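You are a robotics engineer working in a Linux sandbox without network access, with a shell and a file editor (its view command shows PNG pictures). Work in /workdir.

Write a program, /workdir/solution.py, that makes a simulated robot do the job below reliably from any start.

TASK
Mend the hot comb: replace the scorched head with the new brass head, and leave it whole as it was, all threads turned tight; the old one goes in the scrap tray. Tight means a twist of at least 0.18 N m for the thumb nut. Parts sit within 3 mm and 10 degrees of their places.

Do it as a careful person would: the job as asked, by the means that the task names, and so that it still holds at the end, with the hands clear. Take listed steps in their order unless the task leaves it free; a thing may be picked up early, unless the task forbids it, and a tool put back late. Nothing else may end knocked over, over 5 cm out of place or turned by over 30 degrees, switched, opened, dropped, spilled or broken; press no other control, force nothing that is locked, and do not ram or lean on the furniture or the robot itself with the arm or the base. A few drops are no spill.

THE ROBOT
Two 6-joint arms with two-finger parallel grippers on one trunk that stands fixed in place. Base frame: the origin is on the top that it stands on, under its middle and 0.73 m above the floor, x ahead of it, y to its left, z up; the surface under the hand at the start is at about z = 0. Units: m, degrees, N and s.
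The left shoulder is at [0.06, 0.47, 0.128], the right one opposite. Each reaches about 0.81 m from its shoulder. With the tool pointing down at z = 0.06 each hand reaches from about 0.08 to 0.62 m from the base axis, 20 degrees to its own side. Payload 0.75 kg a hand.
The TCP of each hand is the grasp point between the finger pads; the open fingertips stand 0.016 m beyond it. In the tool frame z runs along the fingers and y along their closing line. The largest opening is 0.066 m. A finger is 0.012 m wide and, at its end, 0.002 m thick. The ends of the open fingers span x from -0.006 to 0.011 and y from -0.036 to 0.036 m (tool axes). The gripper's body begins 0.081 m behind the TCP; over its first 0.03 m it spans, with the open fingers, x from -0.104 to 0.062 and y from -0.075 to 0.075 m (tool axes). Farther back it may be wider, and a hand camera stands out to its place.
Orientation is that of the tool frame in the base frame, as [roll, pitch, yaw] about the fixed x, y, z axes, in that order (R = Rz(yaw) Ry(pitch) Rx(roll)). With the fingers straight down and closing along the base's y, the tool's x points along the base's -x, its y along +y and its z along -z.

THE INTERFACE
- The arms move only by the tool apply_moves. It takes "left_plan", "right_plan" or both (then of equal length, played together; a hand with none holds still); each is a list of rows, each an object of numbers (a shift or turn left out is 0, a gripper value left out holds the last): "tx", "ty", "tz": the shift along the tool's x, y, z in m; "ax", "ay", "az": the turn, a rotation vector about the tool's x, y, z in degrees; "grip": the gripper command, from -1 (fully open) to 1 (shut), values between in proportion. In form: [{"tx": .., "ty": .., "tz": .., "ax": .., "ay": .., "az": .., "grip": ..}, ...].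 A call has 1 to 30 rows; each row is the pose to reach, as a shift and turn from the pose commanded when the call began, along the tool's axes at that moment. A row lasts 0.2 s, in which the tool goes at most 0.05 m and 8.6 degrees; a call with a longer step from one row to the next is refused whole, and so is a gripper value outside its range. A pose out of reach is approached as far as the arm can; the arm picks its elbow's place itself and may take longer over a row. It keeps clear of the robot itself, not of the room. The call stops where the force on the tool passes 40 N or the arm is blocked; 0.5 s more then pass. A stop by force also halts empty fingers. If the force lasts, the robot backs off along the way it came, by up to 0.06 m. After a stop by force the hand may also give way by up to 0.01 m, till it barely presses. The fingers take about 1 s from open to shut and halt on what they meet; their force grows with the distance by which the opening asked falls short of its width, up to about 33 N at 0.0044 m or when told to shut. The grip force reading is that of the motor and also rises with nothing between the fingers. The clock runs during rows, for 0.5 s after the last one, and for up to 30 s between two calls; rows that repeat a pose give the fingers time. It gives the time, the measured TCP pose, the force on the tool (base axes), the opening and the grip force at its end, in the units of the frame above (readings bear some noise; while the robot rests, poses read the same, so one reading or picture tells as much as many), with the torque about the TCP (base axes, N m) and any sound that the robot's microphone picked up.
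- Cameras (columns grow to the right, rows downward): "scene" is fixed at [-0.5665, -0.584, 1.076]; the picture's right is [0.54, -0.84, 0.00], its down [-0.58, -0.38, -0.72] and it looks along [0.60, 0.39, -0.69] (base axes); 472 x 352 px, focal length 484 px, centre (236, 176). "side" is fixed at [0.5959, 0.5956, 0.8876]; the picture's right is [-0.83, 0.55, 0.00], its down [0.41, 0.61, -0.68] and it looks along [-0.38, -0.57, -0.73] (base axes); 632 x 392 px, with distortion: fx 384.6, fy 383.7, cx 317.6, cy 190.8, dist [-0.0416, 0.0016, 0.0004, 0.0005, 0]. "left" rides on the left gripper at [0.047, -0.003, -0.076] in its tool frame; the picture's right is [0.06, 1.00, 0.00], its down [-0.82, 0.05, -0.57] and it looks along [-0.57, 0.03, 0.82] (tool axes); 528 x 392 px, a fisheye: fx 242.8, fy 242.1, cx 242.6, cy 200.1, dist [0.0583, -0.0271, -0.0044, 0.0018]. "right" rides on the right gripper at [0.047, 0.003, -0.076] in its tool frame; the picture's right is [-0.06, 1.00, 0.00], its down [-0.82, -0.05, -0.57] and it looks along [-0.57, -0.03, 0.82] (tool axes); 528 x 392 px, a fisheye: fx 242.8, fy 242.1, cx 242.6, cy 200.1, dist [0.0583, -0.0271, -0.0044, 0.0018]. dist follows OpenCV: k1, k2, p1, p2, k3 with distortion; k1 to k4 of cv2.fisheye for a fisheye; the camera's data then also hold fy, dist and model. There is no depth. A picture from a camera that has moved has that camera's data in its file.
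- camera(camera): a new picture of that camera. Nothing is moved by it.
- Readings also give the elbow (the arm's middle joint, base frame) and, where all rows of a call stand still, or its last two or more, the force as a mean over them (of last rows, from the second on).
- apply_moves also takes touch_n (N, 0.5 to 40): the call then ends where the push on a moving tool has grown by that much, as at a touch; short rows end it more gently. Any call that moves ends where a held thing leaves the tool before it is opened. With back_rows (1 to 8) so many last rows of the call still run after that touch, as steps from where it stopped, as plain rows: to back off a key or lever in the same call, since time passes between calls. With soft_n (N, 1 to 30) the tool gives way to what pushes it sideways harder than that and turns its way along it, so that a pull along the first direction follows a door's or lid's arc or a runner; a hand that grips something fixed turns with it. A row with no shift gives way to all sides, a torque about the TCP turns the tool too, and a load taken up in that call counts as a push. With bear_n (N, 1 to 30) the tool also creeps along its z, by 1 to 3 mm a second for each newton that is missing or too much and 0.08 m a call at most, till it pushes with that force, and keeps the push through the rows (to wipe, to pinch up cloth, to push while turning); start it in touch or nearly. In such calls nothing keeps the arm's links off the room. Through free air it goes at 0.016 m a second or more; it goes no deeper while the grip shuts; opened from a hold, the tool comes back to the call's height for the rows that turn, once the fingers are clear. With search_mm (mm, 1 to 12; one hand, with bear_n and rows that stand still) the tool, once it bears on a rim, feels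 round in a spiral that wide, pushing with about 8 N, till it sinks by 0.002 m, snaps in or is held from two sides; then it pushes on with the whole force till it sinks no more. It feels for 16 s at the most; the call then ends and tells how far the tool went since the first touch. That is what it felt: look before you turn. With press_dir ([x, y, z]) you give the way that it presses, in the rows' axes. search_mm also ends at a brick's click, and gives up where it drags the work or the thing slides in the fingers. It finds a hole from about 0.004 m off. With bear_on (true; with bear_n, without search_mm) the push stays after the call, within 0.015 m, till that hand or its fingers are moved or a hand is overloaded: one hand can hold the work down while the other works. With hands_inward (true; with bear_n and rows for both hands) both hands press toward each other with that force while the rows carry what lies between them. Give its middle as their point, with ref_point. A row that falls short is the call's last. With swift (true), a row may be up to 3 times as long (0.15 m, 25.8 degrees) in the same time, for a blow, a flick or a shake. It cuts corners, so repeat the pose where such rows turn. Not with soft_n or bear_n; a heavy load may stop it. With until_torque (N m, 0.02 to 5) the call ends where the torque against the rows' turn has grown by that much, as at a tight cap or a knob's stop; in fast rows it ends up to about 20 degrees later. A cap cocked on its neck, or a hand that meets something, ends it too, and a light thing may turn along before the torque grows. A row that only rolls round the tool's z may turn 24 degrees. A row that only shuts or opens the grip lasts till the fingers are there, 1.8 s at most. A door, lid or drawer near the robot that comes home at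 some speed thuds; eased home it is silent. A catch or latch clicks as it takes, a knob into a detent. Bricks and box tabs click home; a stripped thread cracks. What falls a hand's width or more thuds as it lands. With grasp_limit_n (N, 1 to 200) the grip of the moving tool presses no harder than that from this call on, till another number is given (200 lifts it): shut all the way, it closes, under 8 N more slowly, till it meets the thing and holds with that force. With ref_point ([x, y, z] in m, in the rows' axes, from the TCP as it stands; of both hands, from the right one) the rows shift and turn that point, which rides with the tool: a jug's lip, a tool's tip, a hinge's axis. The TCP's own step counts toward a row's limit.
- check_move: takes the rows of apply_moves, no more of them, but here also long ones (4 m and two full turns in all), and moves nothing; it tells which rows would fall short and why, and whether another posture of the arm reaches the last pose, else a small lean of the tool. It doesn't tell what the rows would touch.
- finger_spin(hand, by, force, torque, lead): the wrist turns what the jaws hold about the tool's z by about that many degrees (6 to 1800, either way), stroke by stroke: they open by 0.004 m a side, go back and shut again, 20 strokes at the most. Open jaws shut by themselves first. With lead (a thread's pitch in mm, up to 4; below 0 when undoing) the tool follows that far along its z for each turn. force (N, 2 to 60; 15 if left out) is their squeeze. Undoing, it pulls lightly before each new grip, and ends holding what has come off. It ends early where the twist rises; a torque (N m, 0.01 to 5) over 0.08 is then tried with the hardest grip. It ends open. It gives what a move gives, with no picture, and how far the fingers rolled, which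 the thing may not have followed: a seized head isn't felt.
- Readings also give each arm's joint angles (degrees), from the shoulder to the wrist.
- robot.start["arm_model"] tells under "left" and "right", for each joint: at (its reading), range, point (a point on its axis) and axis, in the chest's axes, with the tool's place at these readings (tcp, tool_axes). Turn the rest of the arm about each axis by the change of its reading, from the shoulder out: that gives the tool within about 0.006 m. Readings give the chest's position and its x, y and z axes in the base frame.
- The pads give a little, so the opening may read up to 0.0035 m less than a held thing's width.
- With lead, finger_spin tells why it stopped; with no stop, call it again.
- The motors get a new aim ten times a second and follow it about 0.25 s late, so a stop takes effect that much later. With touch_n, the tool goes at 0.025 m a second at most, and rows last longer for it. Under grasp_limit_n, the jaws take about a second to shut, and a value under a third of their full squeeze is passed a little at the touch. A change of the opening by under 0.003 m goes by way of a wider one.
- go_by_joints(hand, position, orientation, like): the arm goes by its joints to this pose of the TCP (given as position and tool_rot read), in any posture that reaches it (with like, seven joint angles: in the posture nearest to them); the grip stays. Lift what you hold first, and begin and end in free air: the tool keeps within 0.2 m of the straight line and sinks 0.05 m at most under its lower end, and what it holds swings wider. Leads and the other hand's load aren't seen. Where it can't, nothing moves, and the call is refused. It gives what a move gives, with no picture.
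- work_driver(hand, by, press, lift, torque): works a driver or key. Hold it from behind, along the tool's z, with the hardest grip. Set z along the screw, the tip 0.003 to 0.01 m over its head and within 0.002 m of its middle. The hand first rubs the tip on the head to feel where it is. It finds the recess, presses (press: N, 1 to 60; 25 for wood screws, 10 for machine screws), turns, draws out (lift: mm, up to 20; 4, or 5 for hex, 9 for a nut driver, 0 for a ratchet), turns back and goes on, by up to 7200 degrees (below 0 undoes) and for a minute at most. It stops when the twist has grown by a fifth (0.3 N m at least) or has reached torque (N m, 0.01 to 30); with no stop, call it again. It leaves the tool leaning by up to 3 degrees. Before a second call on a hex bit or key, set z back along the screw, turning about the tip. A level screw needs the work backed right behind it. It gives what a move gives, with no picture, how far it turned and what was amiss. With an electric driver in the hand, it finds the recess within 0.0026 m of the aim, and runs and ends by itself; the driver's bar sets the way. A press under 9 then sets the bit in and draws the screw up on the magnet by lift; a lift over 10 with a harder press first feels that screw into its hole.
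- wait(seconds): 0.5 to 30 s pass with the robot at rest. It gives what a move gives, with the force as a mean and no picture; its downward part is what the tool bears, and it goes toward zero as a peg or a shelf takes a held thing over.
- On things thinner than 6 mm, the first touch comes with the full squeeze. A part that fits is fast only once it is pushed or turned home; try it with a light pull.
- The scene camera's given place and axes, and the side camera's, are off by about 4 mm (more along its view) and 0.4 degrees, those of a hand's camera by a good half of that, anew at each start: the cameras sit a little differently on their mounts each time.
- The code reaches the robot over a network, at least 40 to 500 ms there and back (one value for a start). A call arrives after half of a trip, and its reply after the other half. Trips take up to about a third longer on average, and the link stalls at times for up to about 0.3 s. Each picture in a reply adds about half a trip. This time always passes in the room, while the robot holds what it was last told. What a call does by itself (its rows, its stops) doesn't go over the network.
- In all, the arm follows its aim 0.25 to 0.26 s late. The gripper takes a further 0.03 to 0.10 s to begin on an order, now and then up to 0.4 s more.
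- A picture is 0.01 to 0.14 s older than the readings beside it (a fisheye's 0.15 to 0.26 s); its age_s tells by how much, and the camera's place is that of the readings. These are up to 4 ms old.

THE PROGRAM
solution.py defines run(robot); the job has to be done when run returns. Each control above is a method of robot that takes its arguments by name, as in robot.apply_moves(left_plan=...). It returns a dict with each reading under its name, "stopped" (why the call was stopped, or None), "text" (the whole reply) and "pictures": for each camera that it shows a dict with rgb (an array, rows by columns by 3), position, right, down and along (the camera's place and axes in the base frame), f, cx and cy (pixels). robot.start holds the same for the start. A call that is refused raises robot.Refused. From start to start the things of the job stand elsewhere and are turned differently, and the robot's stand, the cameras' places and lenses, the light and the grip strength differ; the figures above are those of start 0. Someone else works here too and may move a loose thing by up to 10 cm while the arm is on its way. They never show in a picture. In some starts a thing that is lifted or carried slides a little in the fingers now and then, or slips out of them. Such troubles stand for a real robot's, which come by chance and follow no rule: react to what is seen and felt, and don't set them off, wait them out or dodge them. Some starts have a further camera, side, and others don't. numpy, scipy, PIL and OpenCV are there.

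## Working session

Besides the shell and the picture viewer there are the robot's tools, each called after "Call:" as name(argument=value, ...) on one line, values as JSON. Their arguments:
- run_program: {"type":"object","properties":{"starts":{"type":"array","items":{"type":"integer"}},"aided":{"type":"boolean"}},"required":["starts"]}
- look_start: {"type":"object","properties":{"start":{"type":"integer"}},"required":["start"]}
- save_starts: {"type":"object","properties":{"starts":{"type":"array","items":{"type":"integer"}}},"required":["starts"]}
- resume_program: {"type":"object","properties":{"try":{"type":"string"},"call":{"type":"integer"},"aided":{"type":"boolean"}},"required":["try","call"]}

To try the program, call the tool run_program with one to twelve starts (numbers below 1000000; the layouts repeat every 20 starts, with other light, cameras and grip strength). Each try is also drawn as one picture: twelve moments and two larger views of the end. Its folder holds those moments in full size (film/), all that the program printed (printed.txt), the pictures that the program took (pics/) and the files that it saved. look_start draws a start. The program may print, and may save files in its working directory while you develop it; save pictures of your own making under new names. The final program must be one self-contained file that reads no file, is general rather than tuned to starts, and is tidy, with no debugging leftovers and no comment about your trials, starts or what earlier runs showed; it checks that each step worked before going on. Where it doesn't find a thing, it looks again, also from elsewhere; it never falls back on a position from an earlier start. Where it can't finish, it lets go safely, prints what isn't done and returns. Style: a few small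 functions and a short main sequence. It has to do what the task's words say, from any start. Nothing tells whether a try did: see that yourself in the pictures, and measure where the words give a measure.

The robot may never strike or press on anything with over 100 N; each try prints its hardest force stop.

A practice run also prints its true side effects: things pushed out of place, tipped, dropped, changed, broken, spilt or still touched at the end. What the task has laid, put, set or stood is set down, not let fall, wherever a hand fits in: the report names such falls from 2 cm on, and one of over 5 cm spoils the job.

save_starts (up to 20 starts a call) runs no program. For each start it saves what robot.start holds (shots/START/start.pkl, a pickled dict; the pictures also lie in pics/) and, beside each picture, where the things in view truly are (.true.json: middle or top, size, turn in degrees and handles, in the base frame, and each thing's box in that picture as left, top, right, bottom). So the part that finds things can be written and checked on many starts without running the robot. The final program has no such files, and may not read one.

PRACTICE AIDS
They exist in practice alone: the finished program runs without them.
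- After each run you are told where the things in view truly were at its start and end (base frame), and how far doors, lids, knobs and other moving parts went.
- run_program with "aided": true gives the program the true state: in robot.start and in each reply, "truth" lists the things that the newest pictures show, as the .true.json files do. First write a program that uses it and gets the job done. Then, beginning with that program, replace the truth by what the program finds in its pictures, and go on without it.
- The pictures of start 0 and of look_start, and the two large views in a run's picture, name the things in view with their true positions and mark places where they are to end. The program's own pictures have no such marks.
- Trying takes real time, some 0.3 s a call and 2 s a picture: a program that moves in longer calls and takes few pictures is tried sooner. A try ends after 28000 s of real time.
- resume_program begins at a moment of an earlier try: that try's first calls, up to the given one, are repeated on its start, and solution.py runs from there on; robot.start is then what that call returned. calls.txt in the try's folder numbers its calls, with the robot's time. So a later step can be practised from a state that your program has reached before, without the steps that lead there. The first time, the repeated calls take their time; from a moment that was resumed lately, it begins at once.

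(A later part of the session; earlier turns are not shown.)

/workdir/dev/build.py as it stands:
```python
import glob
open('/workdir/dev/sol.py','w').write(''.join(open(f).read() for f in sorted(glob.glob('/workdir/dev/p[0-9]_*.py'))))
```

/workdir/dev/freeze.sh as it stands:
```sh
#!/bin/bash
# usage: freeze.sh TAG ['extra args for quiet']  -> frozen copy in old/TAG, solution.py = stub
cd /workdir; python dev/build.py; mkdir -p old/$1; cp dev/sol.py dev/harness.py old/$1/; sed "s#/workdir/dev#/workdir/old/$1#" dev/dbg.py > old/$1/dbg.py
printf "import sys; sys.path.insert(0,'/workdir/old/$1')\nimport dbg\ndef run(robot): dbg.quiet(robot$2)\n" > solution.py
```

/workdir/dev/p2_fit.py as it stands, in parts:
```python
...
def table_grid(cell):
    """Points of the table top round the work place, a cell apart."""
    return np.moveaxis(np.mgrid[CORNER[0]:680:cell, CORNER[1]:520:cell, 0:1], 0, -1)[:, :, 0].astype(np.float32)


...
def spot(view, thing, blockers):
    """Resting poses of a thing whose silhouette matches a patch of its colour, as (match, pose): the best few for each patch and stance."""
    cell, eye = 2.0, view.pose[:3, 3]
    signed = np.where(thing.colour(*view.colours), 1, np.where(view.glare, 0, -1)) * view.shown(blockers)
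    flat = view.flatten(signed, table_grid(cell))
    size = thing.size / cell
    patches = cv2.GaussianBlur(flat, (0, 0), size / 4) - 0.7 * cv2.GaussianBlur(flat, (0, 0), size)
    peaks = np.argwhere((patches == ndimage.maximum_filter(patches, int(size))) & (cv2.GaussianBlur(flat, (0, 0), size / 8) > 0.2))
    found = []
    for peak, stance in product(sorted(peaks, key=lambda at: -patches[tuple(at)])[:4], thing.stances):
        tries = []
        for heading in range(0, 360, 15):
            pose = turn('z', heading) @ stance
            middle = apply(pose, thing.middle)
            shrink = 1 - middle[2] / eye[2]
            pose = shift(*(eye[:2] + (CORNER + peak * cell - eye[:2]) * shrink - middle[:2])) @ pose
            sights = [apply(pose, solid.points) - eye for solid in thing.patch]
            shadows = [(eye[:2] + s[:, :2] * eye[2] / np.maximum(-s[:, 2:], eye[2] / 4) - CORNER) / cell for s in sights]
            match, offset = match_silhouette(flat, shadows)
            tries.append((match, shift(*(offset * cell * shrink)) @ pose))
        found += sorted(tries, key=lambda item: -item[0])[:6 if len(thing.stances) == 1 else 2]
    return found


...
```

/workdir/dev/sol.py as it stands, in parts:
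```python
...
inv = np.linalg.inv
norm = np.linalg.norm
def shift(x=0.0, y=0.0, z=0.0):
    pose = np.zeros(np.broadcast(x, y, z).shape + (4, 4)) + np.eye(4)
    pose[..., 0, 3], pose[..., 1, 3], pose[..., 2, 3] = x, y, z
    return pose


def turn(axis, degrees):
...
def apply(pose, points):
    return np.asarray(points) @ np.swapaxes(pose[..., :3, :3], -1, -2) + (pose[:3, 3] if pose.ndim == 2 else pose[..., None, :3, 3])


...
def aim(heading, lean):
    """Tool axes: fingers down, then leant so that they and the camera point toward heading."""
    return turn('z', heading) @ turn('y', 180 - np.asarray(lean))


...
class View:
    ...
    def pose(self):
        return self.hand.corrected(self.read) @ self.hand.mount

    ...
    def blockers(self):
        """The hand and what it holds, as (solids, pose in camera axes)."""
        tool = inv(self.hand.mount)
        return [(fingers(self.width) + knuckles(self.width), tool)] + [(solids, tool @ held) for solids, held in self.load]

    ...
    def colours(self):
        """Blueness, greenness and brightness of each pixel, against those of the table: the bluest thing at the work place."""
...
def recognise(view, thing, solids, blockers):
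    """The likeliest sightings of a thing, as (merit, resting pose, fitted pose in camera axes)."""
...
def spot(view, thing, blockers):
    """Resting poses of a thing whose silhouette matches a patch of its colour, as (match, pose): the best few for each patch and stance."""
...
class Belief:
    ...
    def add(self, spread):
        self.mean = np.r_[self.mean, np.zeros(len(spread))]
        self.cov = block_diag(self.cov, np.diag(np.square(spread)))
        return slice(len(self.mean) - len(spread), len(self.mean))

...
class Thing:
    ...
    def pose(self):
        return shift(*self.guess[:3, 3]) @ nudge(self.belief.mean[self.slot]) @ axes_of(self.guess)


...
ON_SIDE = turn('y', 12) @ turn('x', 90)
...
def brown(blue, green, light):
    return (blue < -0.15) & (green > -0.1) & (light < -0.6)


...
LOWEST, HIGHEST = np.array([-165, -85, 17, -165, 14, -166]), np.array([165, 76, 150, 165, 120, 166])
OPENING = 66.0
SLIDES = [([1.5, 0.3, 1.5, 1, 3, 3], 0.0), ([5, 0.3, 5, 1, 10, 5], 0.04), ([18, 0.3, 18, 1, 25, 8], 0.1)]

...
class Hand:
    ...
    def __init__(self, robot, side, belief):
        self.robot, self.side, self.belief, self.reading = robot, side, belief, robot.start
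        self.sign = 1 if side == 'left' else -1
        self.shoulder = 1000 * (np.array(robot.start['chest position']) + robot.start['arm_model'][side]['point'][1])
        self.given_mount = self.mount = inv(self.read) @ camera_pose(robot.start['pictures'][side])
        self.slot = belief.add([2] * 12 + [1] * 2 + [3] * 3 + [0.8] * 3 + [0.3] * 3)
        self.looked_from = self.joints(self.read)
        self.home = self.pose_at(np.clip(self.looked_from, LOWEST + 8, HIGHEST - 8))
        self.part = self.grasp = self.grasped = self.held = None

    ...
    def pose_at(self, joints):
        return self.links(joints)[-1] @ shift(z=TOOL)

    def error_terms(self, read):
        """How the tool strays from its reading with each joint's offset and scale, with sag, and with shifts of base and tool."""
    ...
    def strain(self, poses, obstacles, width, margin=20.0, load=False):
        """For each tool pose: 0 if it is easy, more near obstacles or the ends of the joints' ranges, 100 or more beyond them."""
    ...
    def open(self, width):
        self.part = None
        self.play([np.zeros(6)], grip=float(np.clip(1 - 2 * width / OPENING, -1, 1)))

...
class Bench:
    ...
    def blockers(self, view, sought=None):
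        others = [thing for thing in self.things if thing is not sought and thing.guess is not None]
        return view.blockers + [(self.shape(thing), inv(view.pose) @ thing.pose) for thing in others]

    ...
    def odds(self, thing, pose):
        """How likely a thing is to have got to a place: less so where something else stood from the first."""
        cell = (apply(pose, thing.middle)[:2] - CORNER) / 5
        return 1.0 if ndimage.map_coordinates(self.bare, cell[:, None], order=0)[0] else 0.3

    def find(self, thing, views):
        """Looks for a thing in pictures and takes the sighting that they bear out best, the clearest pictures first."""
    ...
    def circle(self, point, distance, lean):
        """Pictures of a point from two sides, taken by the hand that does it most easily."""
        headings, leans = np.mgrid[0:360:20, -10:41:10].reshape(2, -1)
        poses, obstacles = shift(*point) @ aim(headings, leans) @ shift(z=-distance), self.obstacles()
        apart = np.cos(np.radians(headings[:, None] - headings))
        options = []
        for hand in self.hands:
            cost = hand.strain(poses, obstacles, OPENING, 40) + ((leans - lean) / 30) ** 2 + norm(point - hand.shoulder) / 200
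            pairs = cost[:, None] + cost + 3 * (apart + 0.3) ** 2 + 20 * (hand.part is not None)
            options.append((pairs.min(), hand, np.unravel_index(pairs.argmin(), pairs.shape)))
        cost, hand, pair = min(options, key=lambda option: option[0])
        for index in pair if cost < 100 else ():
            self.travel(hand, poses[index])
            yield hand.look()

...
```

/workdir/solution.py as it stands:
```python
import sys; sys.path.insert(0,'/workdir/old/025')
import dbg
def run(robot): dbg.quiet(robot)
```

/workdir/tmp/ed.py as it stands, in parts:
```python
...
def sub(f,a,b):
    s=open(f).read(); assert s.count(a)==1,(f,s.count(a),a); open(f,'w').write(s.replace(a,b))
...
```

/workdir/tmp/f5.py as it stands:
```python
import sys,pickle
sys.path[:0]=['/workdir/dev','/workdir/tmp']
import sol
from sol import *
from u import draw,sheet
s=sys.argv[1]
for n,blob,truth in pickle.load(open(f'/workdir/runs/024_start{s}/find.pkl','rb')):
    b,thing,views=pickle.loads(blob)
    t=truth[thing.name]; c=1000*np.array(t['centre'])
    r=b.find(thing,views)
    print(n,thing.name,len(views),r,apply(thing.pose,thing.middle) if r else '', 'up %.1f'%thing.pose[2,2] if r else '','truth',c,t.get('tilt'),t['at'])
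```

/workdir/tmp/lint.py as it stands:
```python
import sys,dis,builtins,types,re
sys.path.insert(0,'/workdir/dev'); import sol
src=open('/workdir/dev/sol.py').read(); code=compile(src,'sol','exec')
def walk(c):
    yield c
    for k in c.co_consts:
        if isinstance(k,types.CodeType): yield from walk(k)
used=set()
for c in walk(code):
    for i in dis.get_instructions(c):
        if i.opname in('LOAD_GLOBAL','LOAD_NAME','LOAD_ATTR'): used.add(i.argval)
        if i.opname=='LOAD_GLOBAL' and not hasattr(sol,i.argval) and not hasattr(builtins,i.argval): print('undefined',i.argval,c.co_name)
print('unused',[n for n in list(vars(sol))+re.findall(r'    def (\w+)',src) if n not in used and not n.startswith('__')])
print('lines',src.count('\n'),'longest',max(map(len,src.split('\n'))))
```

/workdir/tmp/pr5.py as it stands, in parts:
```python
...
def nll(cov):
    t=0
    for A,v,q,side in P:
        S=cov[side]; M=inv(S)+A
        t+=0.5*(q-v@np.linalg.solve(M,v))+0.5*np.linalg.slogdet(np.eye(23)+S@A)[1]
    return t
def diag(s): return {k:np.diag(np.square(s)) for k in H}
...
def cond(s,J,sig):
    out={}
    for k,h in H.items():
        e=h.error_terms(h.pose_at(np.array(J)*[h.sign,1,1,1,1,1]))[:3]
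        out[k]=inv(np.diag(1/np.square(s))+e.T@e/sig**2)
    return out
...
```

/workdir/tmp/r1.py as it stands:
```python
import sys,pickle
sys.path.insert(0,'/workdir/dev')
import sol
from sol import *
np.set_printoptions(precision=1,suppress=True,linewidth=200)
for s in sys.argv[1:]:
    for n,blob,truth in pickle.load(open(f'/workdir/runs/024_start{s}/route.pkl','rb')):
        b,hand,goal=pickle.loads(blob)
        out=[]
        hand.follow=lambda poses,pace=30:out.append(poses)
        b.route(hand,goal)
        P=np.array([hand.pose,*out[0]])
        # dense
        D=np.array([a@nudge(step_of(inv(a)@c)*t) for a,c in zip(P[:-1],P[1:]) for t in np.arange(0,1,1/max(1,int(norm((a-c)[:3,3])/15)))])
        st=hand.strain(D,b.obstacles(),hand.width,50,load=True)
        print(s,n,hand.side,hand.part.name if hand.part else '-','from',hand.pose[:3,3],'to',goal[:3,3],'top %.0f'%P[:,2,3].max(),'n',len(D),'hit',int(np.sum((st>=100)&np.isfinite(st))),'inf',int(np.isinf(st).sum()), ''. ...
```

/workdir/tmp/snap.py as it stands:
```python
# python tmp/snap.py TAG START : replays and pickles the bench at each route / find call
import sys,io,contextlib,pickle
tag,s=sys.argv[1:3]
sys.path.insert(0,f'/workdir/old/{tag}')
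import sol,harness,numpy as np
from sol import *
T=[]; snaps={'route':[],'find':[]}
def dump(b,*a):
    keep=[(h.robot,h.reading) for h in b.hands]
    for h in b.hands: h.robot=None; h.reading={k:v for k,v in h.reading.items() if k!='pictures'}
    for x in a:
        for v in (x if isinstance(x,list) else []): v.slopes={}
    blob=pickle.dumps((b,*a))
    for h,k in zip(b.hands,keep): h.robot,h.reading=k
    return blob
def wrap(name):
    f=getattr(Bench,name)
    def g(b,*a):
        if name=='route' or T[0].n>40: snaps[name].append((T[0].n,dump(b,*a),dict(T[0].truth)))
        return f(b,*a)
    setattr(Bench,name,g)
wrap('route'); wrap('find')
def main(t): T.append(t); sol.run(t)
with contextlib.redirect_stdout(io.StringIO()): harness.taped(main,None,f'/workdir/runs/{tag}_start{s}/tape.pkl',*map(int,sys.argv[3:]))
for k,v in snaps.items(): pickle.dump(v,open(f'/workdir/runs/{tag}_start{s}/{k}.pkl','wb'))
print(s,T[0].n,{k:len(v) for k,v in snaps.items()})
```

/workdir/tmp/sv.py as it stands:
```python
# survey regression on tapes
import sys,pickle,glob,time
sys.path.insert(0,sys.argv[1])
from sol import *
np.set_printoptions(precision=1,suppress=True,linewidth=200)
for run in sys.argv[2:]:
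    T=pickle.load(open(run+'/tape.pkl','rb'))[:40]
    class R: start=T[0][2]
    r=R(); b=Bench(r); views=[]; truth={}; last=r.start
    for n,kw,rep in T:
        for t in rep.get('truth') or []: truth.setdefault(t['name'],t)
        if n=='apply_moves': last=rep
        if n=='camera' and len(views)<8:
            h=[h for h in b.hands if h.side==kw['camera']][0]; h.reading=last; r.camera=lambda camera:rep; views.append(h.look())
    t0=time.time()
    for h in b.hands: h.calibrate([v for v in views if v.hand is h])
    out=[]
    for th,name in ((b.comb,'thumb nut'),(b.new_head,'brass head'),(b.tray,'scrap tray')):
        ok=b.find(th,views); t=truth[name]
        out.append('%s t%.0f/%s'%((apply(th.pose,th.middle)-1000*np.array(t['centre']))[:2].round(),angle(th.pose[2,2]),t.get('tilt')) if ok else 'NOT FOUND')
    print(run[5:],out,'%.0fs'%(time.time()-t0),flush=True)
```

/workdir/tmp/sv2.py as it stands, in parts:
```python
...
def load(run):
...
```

```bash
cd /workdir/tmp; sed -e '/^idx=/,$d' pr5.py > pr6.py; cat >> pr6.py <<'E'
for s,J,sig in [([1,.4,2,5,4,2.8]+[.5]*6+[.4]*2+[4,4,1.5]+[.9]*3+[.2]*3,[0,5,115,0,55,0],2.5),
  ([1.2,.4,2,5,4,2.8]+[.6]*6+[.5]*2+[4.5,4.5,1.5]+[.9]*3+[.25]*3,[0,5,115,0,55,0],2.5),
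  ([1,.5,1,4,3,3]+[.5]*6+[.5]*2+[5,5,2]+[.9]*3+[.2]*3,[0,5,115,0,55,0],2.5),
  ([1,.5,1,4,3,3]+[.5]*6+[.5]*2+[5,5,2]+[.9]*3+[.2]*3,[0,-19,91,0,109,0],2.5),
  ([1,.5,1,4,3,3]+[.5]*6+[.5]*2+[5,5,2]+[.9]*3+[.2]*3,[0,0,100,0,80,0],2.5),
  ([1,.5,1,4,3,3]+[.5]*6+[.5]*2+[5,5,2]+[.9]*3+[.2]*3,[0,0,110,0,70,0],2.5),
  ([1,.5,1,4,3,3]+[.5]*6+[.5]*2+[5,5,2]+[.9]*3+[.2]*3,[0,0,120,0,60,0],2.5),
  ([1,.5,1,4,3,3]+[.5]*6+[.5]*2+[5,5,2]+[.9]*3+[.2]*3,[0,0,120,0,60,0],4),
  ]:
    c=cond(np.array(s),J,sig); w=[]
    for A,v,q,side in P:
        x=np.linalg.solve(inv(c[side])+A,v); w.append(x@inv(c[side])@x)
    print(J,sig,'%.0f'%nll(c),'chi2 mean %.1f max %.1f'%(np.mean(w),np.max(w)),H['left'].pose_at(np.array(J))[:3,3], np.sqrt(np.diag(c['left']))[[0,1,2,3,4,5,14,15,16]])
E
timeout 500 python pr6.py
```

```text
present 6699.542454957307
ML diag 6140.812430688998
moderate 6206.045068716832
[0, 5, 115, 0, 55, 0] 2.5 6009 chi2 mean 12.4 max 38.1 [364.  469.9  83.6] [0.94 0.39 0.85 2.27 1.85 2.8  3.84 3.87 1.47]
[0, 5, 115, 0, 55, 0] 2.5 6044 chi2 mean 11.0 max 34.0 [364.  469.9  83.6] [1.11 0.39 0.9  2.54 1.94 2.8  4.27 4.33 1.47]
[0, 5, 115, 0, 55, 0] 2.5 6029 chi2 mean 12.0 max 36.1 [364.  469.9  83.6] [0.92 0.46 0.72 2.27 1.75 3.   4.54 4.67 1.89]
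[0, -19, 91, 0, 109, 0] 2.5 6098 chi2 mean 13.5 max 34.4 [242.34 469.9  310.07] [0.98 0.48 0.64 1.78 1.52 3.   4.56 4.7  1.9 ]
[0, 0, 100, 0, 80, 0] 2.5 6041 chi2 mean 12.6 max 35.3 [355.54 469.9  181.91] [0.95 0.46 0.68 1.97 1.6  3.   4.57 4.74 1.92]
[0, 0, 110, 0, 70, 0] 2.5 6039 chi2 mean 12.5 max 35.5 [342.01 469.9  131.39] [0.95 0.46 0.68 2.01 1.63 3.   4.58 4.72 1.91]
[0, 0, 120, 0, 60, 0] 2.5 6038 chi2 mean 12.2 max 35.7 [319.91 469.9   84.  ] [0.95 0.47 0.69 2.08 1.67 3.   4.59 4.68 1.89]
[0, 0, 120, 0, 60, 0] 4 6071 chi2 mean 11.5 max 34.3 [319.91 469.9   84.  ] [0.95 0.47 0.74 2.21 1.82 3.   4.63 4.69 1.91]
```

```bash
cd /workdir/tmp; cat ed.py; cat > e8.py <<'E'
from ed import *
sub(H,"""        self.slot = belief.add([2] * 12 + [1] * 2 + [3] * 3 + [0.8] * 3 + [0.3] * 3)
""","""        self.slot = belief.add(ARM_ERRORS)
        cancelling = self.error_terms(self.pose_at(TRUEST_POSTURE))[:3] / 2.5
        belief.cov[self.slot, self.slot] = inv(np.diag(ARM_ERRORS ** -2) + cancelling.T @ cancelling)
""")
sub(H,"OPENING = 66.0\n","""ARM_ERRORS = np.array([1.2, 0.4, 2, 5, 4, 2.8] + [0.6] * 6 + [0.5] * 2 + [4.5, 4.5, 1.5] + [0.9] * 3 + [0.25] * 3)
TRUEST_POSTURE = np.array([0, 5, 115, 0, 55, 0])  # here the errors nearly cancel at the TCP
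OPENING = 66.0
""")
E
python e8.py; cd ..; python dev/build.py; python tmp/lint.py
R1="runs/025_start160 runs/022_start129 runs/025_start165 runs/025_start166 runs/024_start140 runs/024_start152 runs/022_start135 runs/025_start179"
(timeout 500 python tmp/sv.py dev $R1 > tmp/o1.txt 2>&1 &) ; timeout 500 python tmp/sv.py old/025 $R1 > tmp/o2.txt 2>&1; sleep 5; cat tmp/o1.txt; echo; cat tmp/o2.txt
```

```text
import re
G='/workdir/dev/p1_geo.py'; F='/workdir/dev/p2_fit.py'; T='/workdir/dev/p3_things.py'; H='/workdir/dev/p4_hand.py'; B='/workdir/dev/p5_bench.py'; J='/workdir/dev/p6_job.py'
def sub(f,a,b):
    s=open(f).read(); assert s.count(a)==1,(f,s.count(a),a); open(f,'w').write(s.replace(a,b))
def swap(f,name,new):
    """replaces the def called name (function or method) by new text"""
    s=open(f).read(); m=list(re.finditer(r'^( *)def %s\(.*?(?=\n\n\n|\n\n\1(?:def |@)|\n*\Z)'%name,s,re.S|re.M)); assert len(m)==1,(f,name,len(m))
    open(f,'w').write(s[:m[0].start()]+new.strip('\n')+s[m[0].end():])
unused ['run', 'across', 'tool', 'height', 'miss', 'places']
lines 1320 longest 149
025_start160 ['[ 1. -2.] t0/0', '[ 1. -4.] t90/90', '[ 0. -1.] t0/0'] 39s
022_start129 ['[-2. -1.] t0/0', '[-1. -4.] t90/90', '[-1.  3.] t0/0'] 39s
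025_start165 ['[-3. -1.] t0/0', '[-2. -3.] t90/90', '[-3.  4.] t0/0'] 47s
025_start166 ['[-2.  1.] t0/0', '[-2. -1.] t0/0', '[-0.  6.] t0/0'] 37s
024_start140 ['[ 1. -3.] t0/0', '[-2. -4.] t90/90', '[ 3. -2.] t0/0'] 42s
024_start152 ['[-3. -1.] t0/0', '[-2. -3.] t0/0', '[-3. -5.] t0/0'] 46s
022_start135 ['[ 2. -1.] t0/0', '[ 1. -2.] t0/0', '[ 1. -3.] t0/0'] 40s
025_start179 ['[-3.  1.] t0/0', '[ 1. -1.] t90/90', '[1. 1.] t0/0'] 40s

025_start160 ['[31.  3.] t0/0', '[15.  1.] t90/90', '[28.  4.] t0/0'] 43s
022_start129 ['[-5. -2.] t0/0', '[-4. -8.] t90/90', '[-3.  1.] t0/0'] 41s
025_start165 ['[-2.  1.] t0/0', '[-1. -1.] t90/90', '[-4.  1.] t0/0'] 48s
025_start166 ['[-5.  3.] t0/0', '[-5.  1.] t0/0', '[-5.  7.] t0/0'] 38s
024_start140 ['[4. 5.] t0/0', '[4. 3.] t90/90', '[5. 7.] t0/0'] 42s
024_start152 ['[-4. -3.] t0/0', '[-6. -5.] t0/0', '[-6. -5.] t0/0'] 46s
022_start135 ['[ 5. -3.] t0/0', '[ 4. -4.] t0/0', '[-1. -1.] t0/0'] 43s
025_start179 ['[2. 2.] t0/0', '[ 4. -2.] t90/90', '[-0.  1.] t0/0'] 42s
```

```bash
cd /workdir; free -m | head -2; timeout 560 python tmp/snap.py 025 165 530
```

```text
               total        used        free      shared  buff/cache   available
Mem:            3984         370        3108          13         744        3613
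165 530 {'route': 97, 'find': 11}
```

```bash
cd /workdir/tmp; sed -e 's/024_start/025_start/' r1.py > r2.py; sed -i 's/^        b,hand,goal=pickle.loads(blob)/        if n<455: continue\n        b,hand,goal=pickle.loads(blob)/' r2.py
cat > f7.py <<'E'
import sys,pickle
sys.path[:0]=['/workdir/dev','/workdir/tmp']
import sol
from sol import *
np.set_printoptions(precision=1,suppress=True,linewidth=200)
s=sys.argv[1]
for n,blob,truth in pickle.load(open(f'/workdir/runs/025_start{s}/find.pkl','rb')):
    b,thing,views=pickle.loads(blob)
    if 'head' in thing.name:
        thing.stances=[shift(z=-apply(rest, thing.points)[:, 2].min()) @ rest for rest in (np.eye(4), ON_SIDE, *turn('y', [-90, 90]))]
    t=truth[thing.name]; c=1000*np.array(t['centre'])
    r=b.find(thing,views)
    print(n,thing.name,len(views),r,apply(thing.pose,thing.middle) if r else '', 'up',thing.pose[2,:3] if r else '','truth',c,t.get('tilt'),t['at'],flush=True)
E
(timeout 300 python r2.py 165 > o1.txt 2>&1 &); timeout 400 python f7.py 165; cut -c1-200 o1.txt
```

```text
182 scorched head 2 True [  99.2 -415.     6.5] up [-0.2  1.   0. ] truth [119. 150.  36.] 0 182
182 scorched head 0 False  up  truth [119. 150.  36.] 0 182
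207 scorched head 8 True [114.7 153.6  35.9] up [0. 0. 1.] truth [119. 150.  36.] 0 207
275 brass head 2 True [ 408.9 -288.7    6.6] up [-0.2  1.   0. ] truth [ 408. -290.    7.] 90 275
338 brass head 2 True [ 393.5 -166.7   22.7] up [-1. -0.  0.] truth [ 393. -169.   23.] 90 338
375 brass head 2 True [ 393.7 -168.4   22.6] up [-1.  0. -0.] truth [ 393. -169.   23.] 90 375
391 brass head 2 True [ 391.8 -163.9   22.7] up [-1. -0.  0.] truth [ 393. -169.   23.] 90 391
430 brass head 2 True [ 392.3 -167.1   22.6] up [-1. -0. -0.] truth [ 393. -169.   23.] 90 430
460 brass head 2 True [ 392.1 -161.8   22.6] up [-1. -0. -0.] truth [ 393. -169.   23.] 90 460
484 brass head 2 True [ 391.1 -160.1   22.6] up [-1.  0. -0.] truth [ 393. -169.   23.] 90 484
510 brass head 2 True [ 390.8 -157.    22.7] up [-1. -0.  0.] truth [ 393. -169.   23.] 90 510
165 457 right - from [ 426.3 -160.4  174.3] to [ 426.7 -160.7  170. ] top 174 n 22 hit 0 inf 0 0000000000000000000000
165 460 right - from [ 427.1 -160.6  169.8] to [ 358.  -161.3  119.9] top 170 n 10 hit 0 inf 0 0000000000
165 463 right - from [ 357.3 -161.3  121.1] to [ 399.6 -196.2  119.9] top 121 n 30 hit 0 inf 0 000000000000000000000000000000
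165 466 right - from [ 399.2 -195.2  120.6] to [ 451.4 -160.    77.7] top 121 n 25 hit 0 inf 0 0000000000000000000000011
165 476 right - from [ 451.6 -151.    90.2] to [ 354.  -167.5   73.4] top 90 n 24 hit 7 inf 3 XXX#44456######211000000
165 479 right - from [ 355.6 -166.5   85.1] to [ 353.5 -167.6  170. ] top 170 n 14 hit 0 inf 0 00000000000000
165 481 right - from [ 351.3 -168.3  165.5] to [ 353.5 -167.6  170. ] top 170 n 22 hit 0 inf 0 0000000000000000000000
165 484 right - from [ 355.3 -167.   166.5] to [ 357.  -152.5  120. ] top 166 n 26 hit 0 inf 0 00000000000000000000000000
165 487 right - from [ 357.1 -152.9  132.1] to [ 398.6 -187.4  120. ] top 132 n 30 hit 0 inf 0 000000000000000000000000000000
165 490 right - from [ 396.6 -184.   120.9] to [ 365.6 -159.5   77.7] top 121 n 14 hit 0 inf 0 00000000000000
165 500 right - from [ 349.2 -161.8   95.9] to [ 442.7 -151.8   81.1] top 96 n 26 hit 0 inf 0 00000000000000000000000012
165 503 right - from [ 445.3 -152.3   80.6] to [ 355.4 -160.   170. ] top 298 n 41 hit 0 inf 0 22110000000000000000000000000000000000000
165 507 right - from [ 353.9 -159.   178. ] to [ 355.4 -160.   170. ] top 178 n 23 hit 0 inf 0 00000000000000000000000
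165 510 right - from [ 355.6 -159.3  167.6] to [ 355.7 -149.4  120. ] top 168 n 26 hit 0 inf 0 00000000000000000000000000
165 513 right - from [ 354.5 -150.2  131.4] to [ 397.3 -184.3  120. ] top 131 n 30 hit 0 inf 0 000000000000000000000000000000
165 516 right - from [ 396.6 -181.   121.4] to [ 422.5 -149.3   77.7] top 121 n 24 hit 0 inf 0 000000000000000000011112
165 526 right - from [ 438.9 -147.9  105.7] to [ 307.1 -165.9   52.6] top 303 n 40 hit 5 inf 0 ###10000000000000000000000000011111123##
165 529 right - from [ 308.8 -161.9   72.9] to [ 425.1 -154.6  170. ] top 393 n 39 hit 1 inf 0 #43222211100000000000000000000000000000
```

```bash
cd /workdir/tmp; cat u.py; grep -n "\[1[678][0-9]\]" ../runs/025_start165/log.txt | cut -c1-220 | tail -32; cat > f8.py <<'E'
import sys,pickle
sys.path[:0]=['/workdir/dev','/workdir/tmp']
import sol
from sol import *
np.set_printoptions(precision=2,suppress=True,linewidth=200)
n,blob,truth=pickle.load(open(f'/workdir/runs/025_start165/find.pkl','rb'))[0]
b,thing,views=pickle.loads(blob)
thing.guess=None
ims=[]
for v in views:
    print('view',v.pose[:3,3])
    for m,p,f in recognise(v,thing,thing.solids,b.blockers(v,thing)): print('  ',round(m,2),apply(p,thing.middle),p[2,:3],b.odds(thing,p))
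    print('  spots',[(round(float(m),2),apply(p,thing.middle).round().tolist()) for m,p in spot(v,thing,b.blockers(v,thing)) if m>0.2])
    im=v.rgb.copy(); m=thing.colour(*v.colours); im2=im.copy(); im2[m]=(255,0,255); ims.append(np.vstack([im,im2]))
cv2.imwrite('a.png',np.hstack(ims)[...,::-1])
E
python f8.py
```

```text
import sys, json, pickle, glob
sys.path[:0]=['/workdir/dev','/workdir/tmp']
from sol import *
from PIL import Image
from truth import truth
np.set_printoptions(precision=2,suppress=True,linewidth=200)
def tape(s,run=None):
    f=sorted(glob.glob(f'/workdir/runs/{run or "01[23]"}_start{s}/tape.pkl'))[-1]; return pickle.load(open(f,'rb'))
def draw(view, pts, crop=None, scale=3, cols=None, pad=15, text=None):
    rgb=view.rgb if hasattr(view,'rgb') else view
    if crop is None:
        a=np.vstack(pts); h,w=rgb.shape[:2]
        if len(a)==0: a=np.array([[0,0],[w,h]])
        crop=(int(max(0,a[:,0].min()-pad)),int(max(0,a[:,1].min()-pad)),int(min(w,a[:,0].max()+pad)),int(min(h,a[:,1].max()+pad)))
    x0,y0,x1,y1=crop
    if scale>20: scale=scale/max(x1-x0,y1-y0)
    im=cv2.resize(rgb[y0:y1,x0:x1],None,fx=scale,fy=scale,interpolation=cv2.INTER_CUBIC)
    cols=cols or [(0,255,0),(255,0,0),(255,255,0),(0,255,255),(255,0,255)]
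    for k,P in enumerate(pts):
        for x,y in P:
            cv2.circle(im,(int(round((x-x0+.5)*scale-.5)),int(round((y-y0+.5)*scale-.5))),1 if scale>2.5 else 0,cols[k%len(cols)],-1)
    if text: cv2.putText(im,text,(2,12),cv2.FONT_HERSHEY_PLAIN,1,(255,255,0),1)
    return im
def sheet(ims,out='/workdir/tmp/a.png',width=1900):
    rows=[[]];x=0
    for i in ims:
        if i.ndim==2: i=np.dstack([i]*3)
        if x+i.shape[1]>width and rows[-1]: rows.append([]);x=0
        rows[-1].append(i);x+=i.shape[1]+4
    H=sum(max(i.shape[0] for i in r)+4 for r in rows); W=max(sum(i.shape[1]+4 for i in r) for r in rows)
    S=np.zeros((H,W,3),np.uint8);y=0
    for r in rows:
        x=0
        for i in r: S[y:y+i.shape[0],x:x+i.shape[1]]=i;x+=i.shape[1]+4
        y+=max(i.shape[0] for i in r)+4
    Image.fromarray(S).save(out)
from types import SimpleNamespace as NS
SOL={'brass head':HEAD,'scorched head':HEAD,'heat guard':GUARD,'thumb nut':NUT,'scrap tray':TRAY}
def recs(pat='*'):
    return [e for f in sorted(glob.glob(f'/workdir/runs/{pat}/rec.pkl')) for e in pickle.load(open(f,'rb'))]
def view_of(e):
    cam=e['cam'] if 'cam' in e else e['pose']@e['mount']
    h=NS(given_mount=e['given'],mount=e['mount'],width=e['width'],part=None,corrected=lambda r:cam@inv(e['mount']))
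    return View(h,e['pic'])
def wire(v,solids,pose,bl=None):
    return v.pixels(apply(pose,outline(v,solids,pose,v.blockers if bl is None else bl,3)[0]))
74:[160]   press (4,) {'rows': 8} t 347.2 p [ 98.7 169.3 101.7] w 17.5 F [-1.1, -1.4, 2.3] M [0.12, -0.05, 0.25]  
75:[161]   press (4,) {'rows': 8} t 349.5 p [ 99.2 169.6  89.5] w 17.5 F [-0.9, -0.8, 3.0] M [0.15, -0.1, 0.22]  
76:[162]   press (4,) {'rows': 8} t 351.8 p [ 99.1 169.6  78.7] w 17.5 F [-1.1, -1.3, 3.0] M [0.16, -0.1, 0.23]  
77:[163]   press (4,) {'rows': 8} t 354.1 p [ 99.7 168.3  77.9] w 17.5 F [-1.3, -2.7, 6.0] M [0.14, -0.11, 0.16]  
78:[171]   see comb 0.75 |x| 0.8 at [244.6 -82.7   0.2] yaw -99.9 dhand [-0.1  0.7 -0.8  0.1 -0.  -0. ]
79:[171]   on rod scorched head None col 0.74 truth [119 150  36] y-45.0 t0
80:[174]   see comb 0.74 |x| 0.7 at [244.6 -82.8   0.2] yaw -99.9 dhand [-0.2  0.6 -0.5 -0.   0.  -0.1]
81:[174]   on rod scorched head None col 0.74 truth [119 150  36] y-45.0 t0
82:[182] find scorched head 2 True [ 134.4 -430.1    9.2] [  99.2 -415.     6.5] truth [119 150  36] y-45.0 t0
83:[182] find scorched head 0 False   truth [119 150  36] y-45.0 t0
view [ 63.59 150.74 245.45]
   0.28 [506.03   5.92   6.46] [-0.21  0.98  0.  ] 0.3
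   0.25 [504.09  -1.87   6.46] [-0.21  0.98  0.  ] 0.3
   0.13 [632.61 348.65   6.46] [-0.21  0.98  0.  ] 0.3
   0.12 [636.5  348.65   6.46] [-0.21  0.98  0.  ] 0.3
  spots [(0.25, [78.0, 381.0, 36.0]), (0.25, [78.0, 381.0, 36.0]), (0.37, [64.0, 395.0, 6.0]), (0.36, [91.0, 401.0, 6.0]), (0.36, [64.0, 382.0, 23.0]), (0.36, [64.0, 382.0, 23.0]), (0.4, [443.0, 26.0, 36.0]), (0.4, [445.0, 20.0, 36.0]), (0.61, [506.0, 6.0, 6.0]), (0.56, [504.0, -2.0, 6.0]), (0.55, [472.0, 12.0, 23.0]), (0.55, [472.0, 12.0, 23.0]), (0.26, [545.0, 321.0, 36.0]), (0.26, [564.0, 324.0, 36.0]), (0.38, [637.0, 349.0, 6.0]), (0.37, [633.0, 349.0, 6.0]), (0.34, [585.0, 332.0, 23.0]), (0.34, [585.0, 332.0, 23.0]), (0.25, [590.0, 333.0, 36.0]), (0.25, [590.0, 336.0, 36.0]), (0.29, [648.0, 347.0, 6.0]), (0.29, [648.0, 356.0, 6.0]), (0.32, [610.0, 339.0, 23.0]), (0.32, [610.0, 339.0, 23.0])]
view [113.94 201.47 242.99]
   0.19 [ 104.26 -411.26    6.46] [-0.21  0.98  0.  ] 0.3
   0.14 [ -7.53 -48.35  22.62] [1. 0. 0.] 0.3
   0.13 [ -7.53 -48.35  22.62] [1. 0. 0.] 0.3
   0.12 [  92.58 -403.47    6.46] [-0.21  0.98  0.  ] 0.3
  spots [(0.31, [104.0, -411.0, 6.0]), (0.31, [93.0, -403.0, 6.0]), (0.25, [83.0, -373.0, 23.0]), (0.25, [83.0, -373.0, 23.0]), (0.39, [2.0, -30.0, 36.0]), (0.36, [2.0, -28.0, 36.0]), (0.43, [-18.0, -65.0, 6.0]), (0.42, [-9.0, -53.0, 6.0]), (0.44, [-8.0, -48.0, 23.0]), (0.44, [-8.0, -48.0, 23.0]), (0.2, [-27.0, -64.0, 36.0]), (0.2, [-27.0, -66.0, 36.0]), (0.4, [-61.0, -127.0, 6.0]), (0.38, [-65.0, -127.0, 6.0]), (0.32, [-49.0, -105.0, 23.0]), (0.32, [-49.0, -105.0, 23.0]), (0.28, [-61.0, -456.0, 6.0]), (0.27, [-61.0, -456.0, 6.0])]
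```

View /workdir/tmp/a.png

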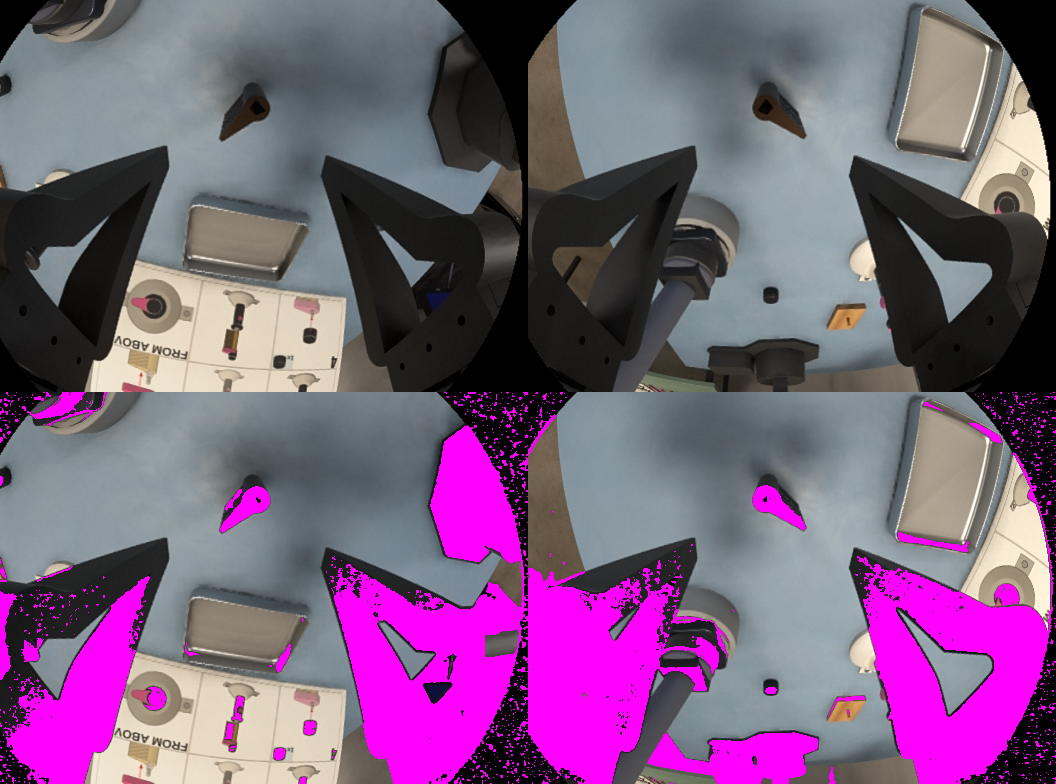

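```bash
cd /workdir/tmp; cat > f9.py <<'E'
import sys,pickle
sys.path[:0]=['/workdir/dev','/workdir/tmp']
from sol import *
np.set_printoptions(precision=2,suppress=True,linewidth=200)
n,blob,truth=pickle.load(open(f'/workdir/runs/025_start165/find.pkl','rb'))[0]
b,thing,views=pickle.loads(blob)
for v,pts in zip(views,[[(250,90),(240,105),(232,118),(250,115),(260,60),(330,175)],[(237,88),(258,105),(268,118),(250,115),(210,30)]]):
    for x,y in pts: print((x,y),v.rgb[y,x],v.colours[:,y,x])
E
python f9.py
```

```text
(250, 90) [34 37 39] [-0.05 -0.02 -1.09]
(240, 105) [25 25 26] [-0.12 -0.03 -1.24]
(232, 118) [34 35 36] [-0.12 -0.02 -1.1 ]
(250, 115) [46 31 19] [-0.75 -0.02 -1.23]
(260, 60) [83 92 97] [-0.01  0.   -0.35]
(330, 175) [30 31 31] [-0.13 -0.01 -1.25]
(237, 88) [40 40 41] [-0.09 -0.03 -1.13]
(258, 105) [39 41 43] [-0.07 -0.02 -1.13]
(268, 118) [44 45 45] [-0.1  -0.02 -1.07]
(250, 115) [57 40 27] [-0.71 -0.02 -1.14]
(210, 30) [ 85  95 102] [ 0.03 -0.01 -0.43]
```

```bash
cd /workdir/tmp; cat > e9.py <<'E'
from ed import *
sub(T,"    return (blue < -0.15) & (green > -0.1) & (light < -0.6)","    return (green > -0.1) & (light < np.where(blue < -0.15, -0.6, -0.9))")
sub(F,"""    peaks = np.argwhere((patches == ndimage.maximum_filter(patches, int(size))) & (cv2.GaussianBlur(flat, (0, 0), size / 8) > 0.2))
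""","""    steep = norm(table_grid(cell)[..., :2] - eye[:2], axis=2) < 1.2 * eye[2]
    peaks = np.argwhere((patches == ndimage.maximum_filter(patches, int(size))) & (cv2.GaussianBlur(flat, (0, 0), size / 8) > 0.2) & steep)
""")
E
python e9.py; cd ..; python dev/build.py; python tmp/lint.py; cd tmp; ls ../runs/*/find.pkl; (for s in $(ls ../runs/024_*/find.pkl | sed 's/.*start//; s#/.*##'); do timeout 200 python f5.py $s; done > o1.txt 2>&1 &) ; timeout 400 python f7.py 165 | head -5; sleep 20; cat o1.txt
```

```text
unused ['run', 'across', 'tool', 'height', 'miss', 'places']
lines 1321 longest 149
../runs/024_start145/find.pkl
../runs/024_start147/find.pkl
../runs/024_start152/find.pkl
../runs/024_start153/find.pkl
../runs/024_start157/find.pkl
../runs/024_start158/find.pkl
../runs/024_start159/find.pkl
../runs/025_start165/find.pkl
182 scorched head 2 True [113.8 154.6  36. ] up [0. 0. 1.] truth [119. 150.  36.] 0 182
182 scorched head 0 False  up  truth [119. 150.  36.] 0 182
207 scorched head 8 True [114.8 153.6  35.9] up [0. 0. 1.] truth [119. 150.  36.] 0 207
275 brass head 2 True [ 408.9 -288.7    6.6] up [-0.2  1.   0. ] truth [ 408. -290.    7.] 90 275
338 brass head 2 True [ 393.5 -166.7   22.7] up [-1. -0.  0.] truth [ 393. -169.   23.] 90 338
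193 brass head 2 True [ 426.48 -190.37    6.5 ] up 0.0 truth [ 426. -190.    7.] 90 193
306 heat guard 2 True [ -38.34 -162.86    6.03] up 1.0 truth [ -39. -162.    6.] 0 306
238 heat guard 2 True [ 333.14 -413.45    6.04] up 1.0 truth [ 337. -412.    6.] 0 238
250 heat guard 2 True [  81.72 -148.18    6.03] up 1.0 truth [  92. -144.    6.] 0 250
Traceback (most recent call last):
  File "/workdir/tmp/f7.py", line 13, in <module>
    print(n,thing.name,len(views),r,apply(thing.pose,thing.middle) if r else '', 'up',thing.pose[2,:3] if r else '','truth',c,t.get('tilt'),t['at'],flush=True)
    ~~~~~^^^^^^^^^^^^^^^^^^^^^^^^^^^^^^^^^^^^^^^^^^^^^^^^^^^^^^^^^^^^^^^^^^^^^^^^^^^^^^^^^^^^^^^^^^^^^^^^^^^^^^^^^^^^^^^^^^^^^^^^^^^^^^^^^^^^^^^^^^^^^^^^^^^^^^
BrokenPipeError: [Errno 32] Broken pipe
Exception ignored on flushing sys.stdout:
BrokenPipeError: [Errno 32] Broken pipe
```

```bash
cd /workdir; sleep 45; cat tmp/o1.txt | tail -n +5; ps aux | grep f5.py | grep -v grep | wc -l; dev/freeze.sh 026; cat solution.py; grep -n MAXCALLS dev/harness.py
```

```text
276 thumb nut 2 True [  45.5  -113.18    9.98] up -1.0 truth [  44. -112.   10.] 0 276
276 thumb nut 0 False   truth [  44. -112.   10.] 0 276
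299 thumb nut 8 True [  47.09 -114.01    9.94] up -1.0 truth [  44. -112.   10.] 0 299
311 thumb nut 2 False   truth [  44. -112.   10.] 0 311
337 thumb nut 8 True [  46.05 -113.66    9.94] up -1.0 truth [  44. -112.   10.] 0 337
348 thumb nut 2 True [  44.27 -113.57   10.  ] up -1.0 truth [  44. -112.   10.] 0 348
372 thumb nut 8 True [  46.16 -113.52    9.97] up -1.0 truth [  44. -112.   10.] 0 372
372 thumb nut 0 False   truth [  44. -112.   10.] 0 372
386 thumb nut 2 True [  44.7  -113.36    9.99] up -1.0 truth [  44. -112.   10.] 0 386
392 thumb nut 2 False   truth [  44. -112.   10.] 0 392
405 thumb nut 2 True [  45.19 -112.84    9.98] up -1.0 truth [  44. -112.   10.] 0 405
405 thumb nut 0 False   truth [  44. -112.   10.] 0 405
428 thumb nut 8 True [  46.28 -115.35    9.98] up -1.0 truth [  44. -112.   10.] 0 428
440 thumb nut 2 True [239.98 324.45   9.99] up -1.0 truth [  44. -112.   10.] 0 440
465 thumb nut 8 True [  46.3  -114.15    9.99] up -1.0 truth [  44. -112.   10.] 0 465
476 thumb nut 2 True [  46.55 -114.9    10.  ] up -1.0 truth [  44. -112.   10.] 0 476
500 thumb nut 8 True [  48.16 -113.89    9.98] up -1.0 truth [  44. -112.   10.] 0 500
500 thumb nut 0 False   truth [  44. -112.   10.] 0 500
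514 thumb nut 2 True [  45.02 -113.01    9.99] up -1.0 truth [  44. -112.   10.] 0 514
531 thumb nut 2 True [  46.25 -113.52   10.  ] up -1.0 truth [  44. -112.   10.] 0 531
2
import sys; sys.path.insert(0,'/workdir/old/026')
import dbg
def run(robot): dbg.quiet(robot)
```

```bash
cd /workdir/tmp; pkill -f f5.py; cat ../dev/harness.py | head -60; cat > e10.py <<'E'
from ed import *
sub(B,"""        headings, leans = np.mgrid[0:360:20, -10:41:10].reshape(2, -1)
        poses, obstacles = shift(*point) @ aim(headings, leans) @ shift(z=-distance), self.obstacles()
""","""        headings, leans, farther = np.mgrid[0:360:20, -10:41:10, 0:81:40].reshape(3, -1)
        poses, obstacles = shift(*point) @ aim(headings, leans) @ shift(z=-distance - farther), self.obstacles()
""")
sub(B,"""            cost = hand.strain(poses, obstacles, OPENING, 40) + ((leans - lean) / 30) ** 2 + norm(point - hand.shoulder) / 200
            pairs = cost[:, None] + cost + 3 * (apart + 0.3) ** 2 + 20 * (hand.part is not None)
""","""            cost = hand.strain(poses, obstacles, OPENING, 40) + ((leans - lean) / 30) ** 2 + farther / 10
            pairs = cost[:, None] + cost + 3 * (apart + 0.3) ** 2 + norm(point - hand.shoulder) / 100 + 20 * (hand.part is not None)
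""")
E
python e10.py; cd ..; python dev/build.py; cd tmp; cat > c4.py <<'E'
import sys,pickle
sys.path[:0]=['/workdir/dev','/workdir/tmp']
from sol import *
np.set_printoptions(precision=1,suppress=True,linewidth=200)
for s,k in (('024_start157',1),('025_start165',1)):
    n,blob,truth=pickle.load(open(f'/workdir/runs/{s}/find.pkl','rb'))[k]
    b,thing,views=pickle.loads(blob); c=1000*np.array(truth[thing.name]['centre'])
    b.travel=lambda h,p:print('  ',h.side,p[:3,3],'dist %.0f'%norm(p[:3,3]-c))
    for h in b.hands: h.look=lambda:0
    print(s,n,c); list(b.circle(c,45+thing.size,25))
E
python c4.py
```

```text
import pickle, sys, traceback, os
class Done(BaseException): pass
class Refused(Exception): pass
class Tape:
    """wraps the robot: records; optionally replays `upto` calls of an older tape first"""
    def __init__(s, robot=None, old=None, upto=None):
        s.robot=robot; s.Refused=robot.Refused if robot else Refused
        s.old=pickle.load(open(old,'rb')) if old else []
        if upto is not None:
            keep=[];n=0
            for e in s.old:
                if e[0]!='start' and not isinstance(e[2],str):
                    n+=1
                    if n>upto: break
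                keep.append(e)
            s.old=keep
        s.start=s.old[0][2] if old else robot.start
        s.tape=[('start',None,s.start)]; s.truth={}; s.note(s.start)
    def note(s,r):
        for t in r.get('truth') or []: s.truth[t['name']]=dict(t,at=len(s.tape)-1)
    @property
    def n(s): return len(s.tape)-1
    def __getattr__(s,name):
        if name[0]=='_': raise AttributeError(name)
        def call(**kw):
            i=len(s.tape)
            if i<len(s.old):
                e=s.old[i]
                if e[0]!=name: print('REPLAY MISMATCH at',i,e[0],name); raise Done()
                r=e[2]
            elif s.robot is None or i>800: raise Done()
            else:
                try: r=getattr(s.robot,name)(**kw)
                except s.Refused as e: r=str(e)
            s.tape.append((name,kw,r))
            if isinstance(r,str): raise s.Refused(r)
            s.note(r); return r
        return call
    def save(s): pickle.dump(s.tape,open('tape.pkl','wb'))
def taped(fn,robot,old=None,upto=None):
    t=Tape(robot,old,upto)
    try: fn(t)
    except Done: print('tape ended at',t.n)
    finally:
        if robot: t.save()
    return t
024_start157 276 [  44. -112.   10.]
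   right [  25.4 -127.6   76.7] dist 71
   right [  62.6 -127.6   76.7] dist 71
025_start165 182 [119. 150.  36.]
   left [ 83.6 150.  133.4] dist 104
   left [125.2 184.9 133.4] dist 104
```

```bash
cd /workdir; dev/freeze.sh 026; python tmp/lint.py
```

```text
unused ['run', 'across', 'tool', 'height', 'miss', 'places']
lines 1321 longest 149
```

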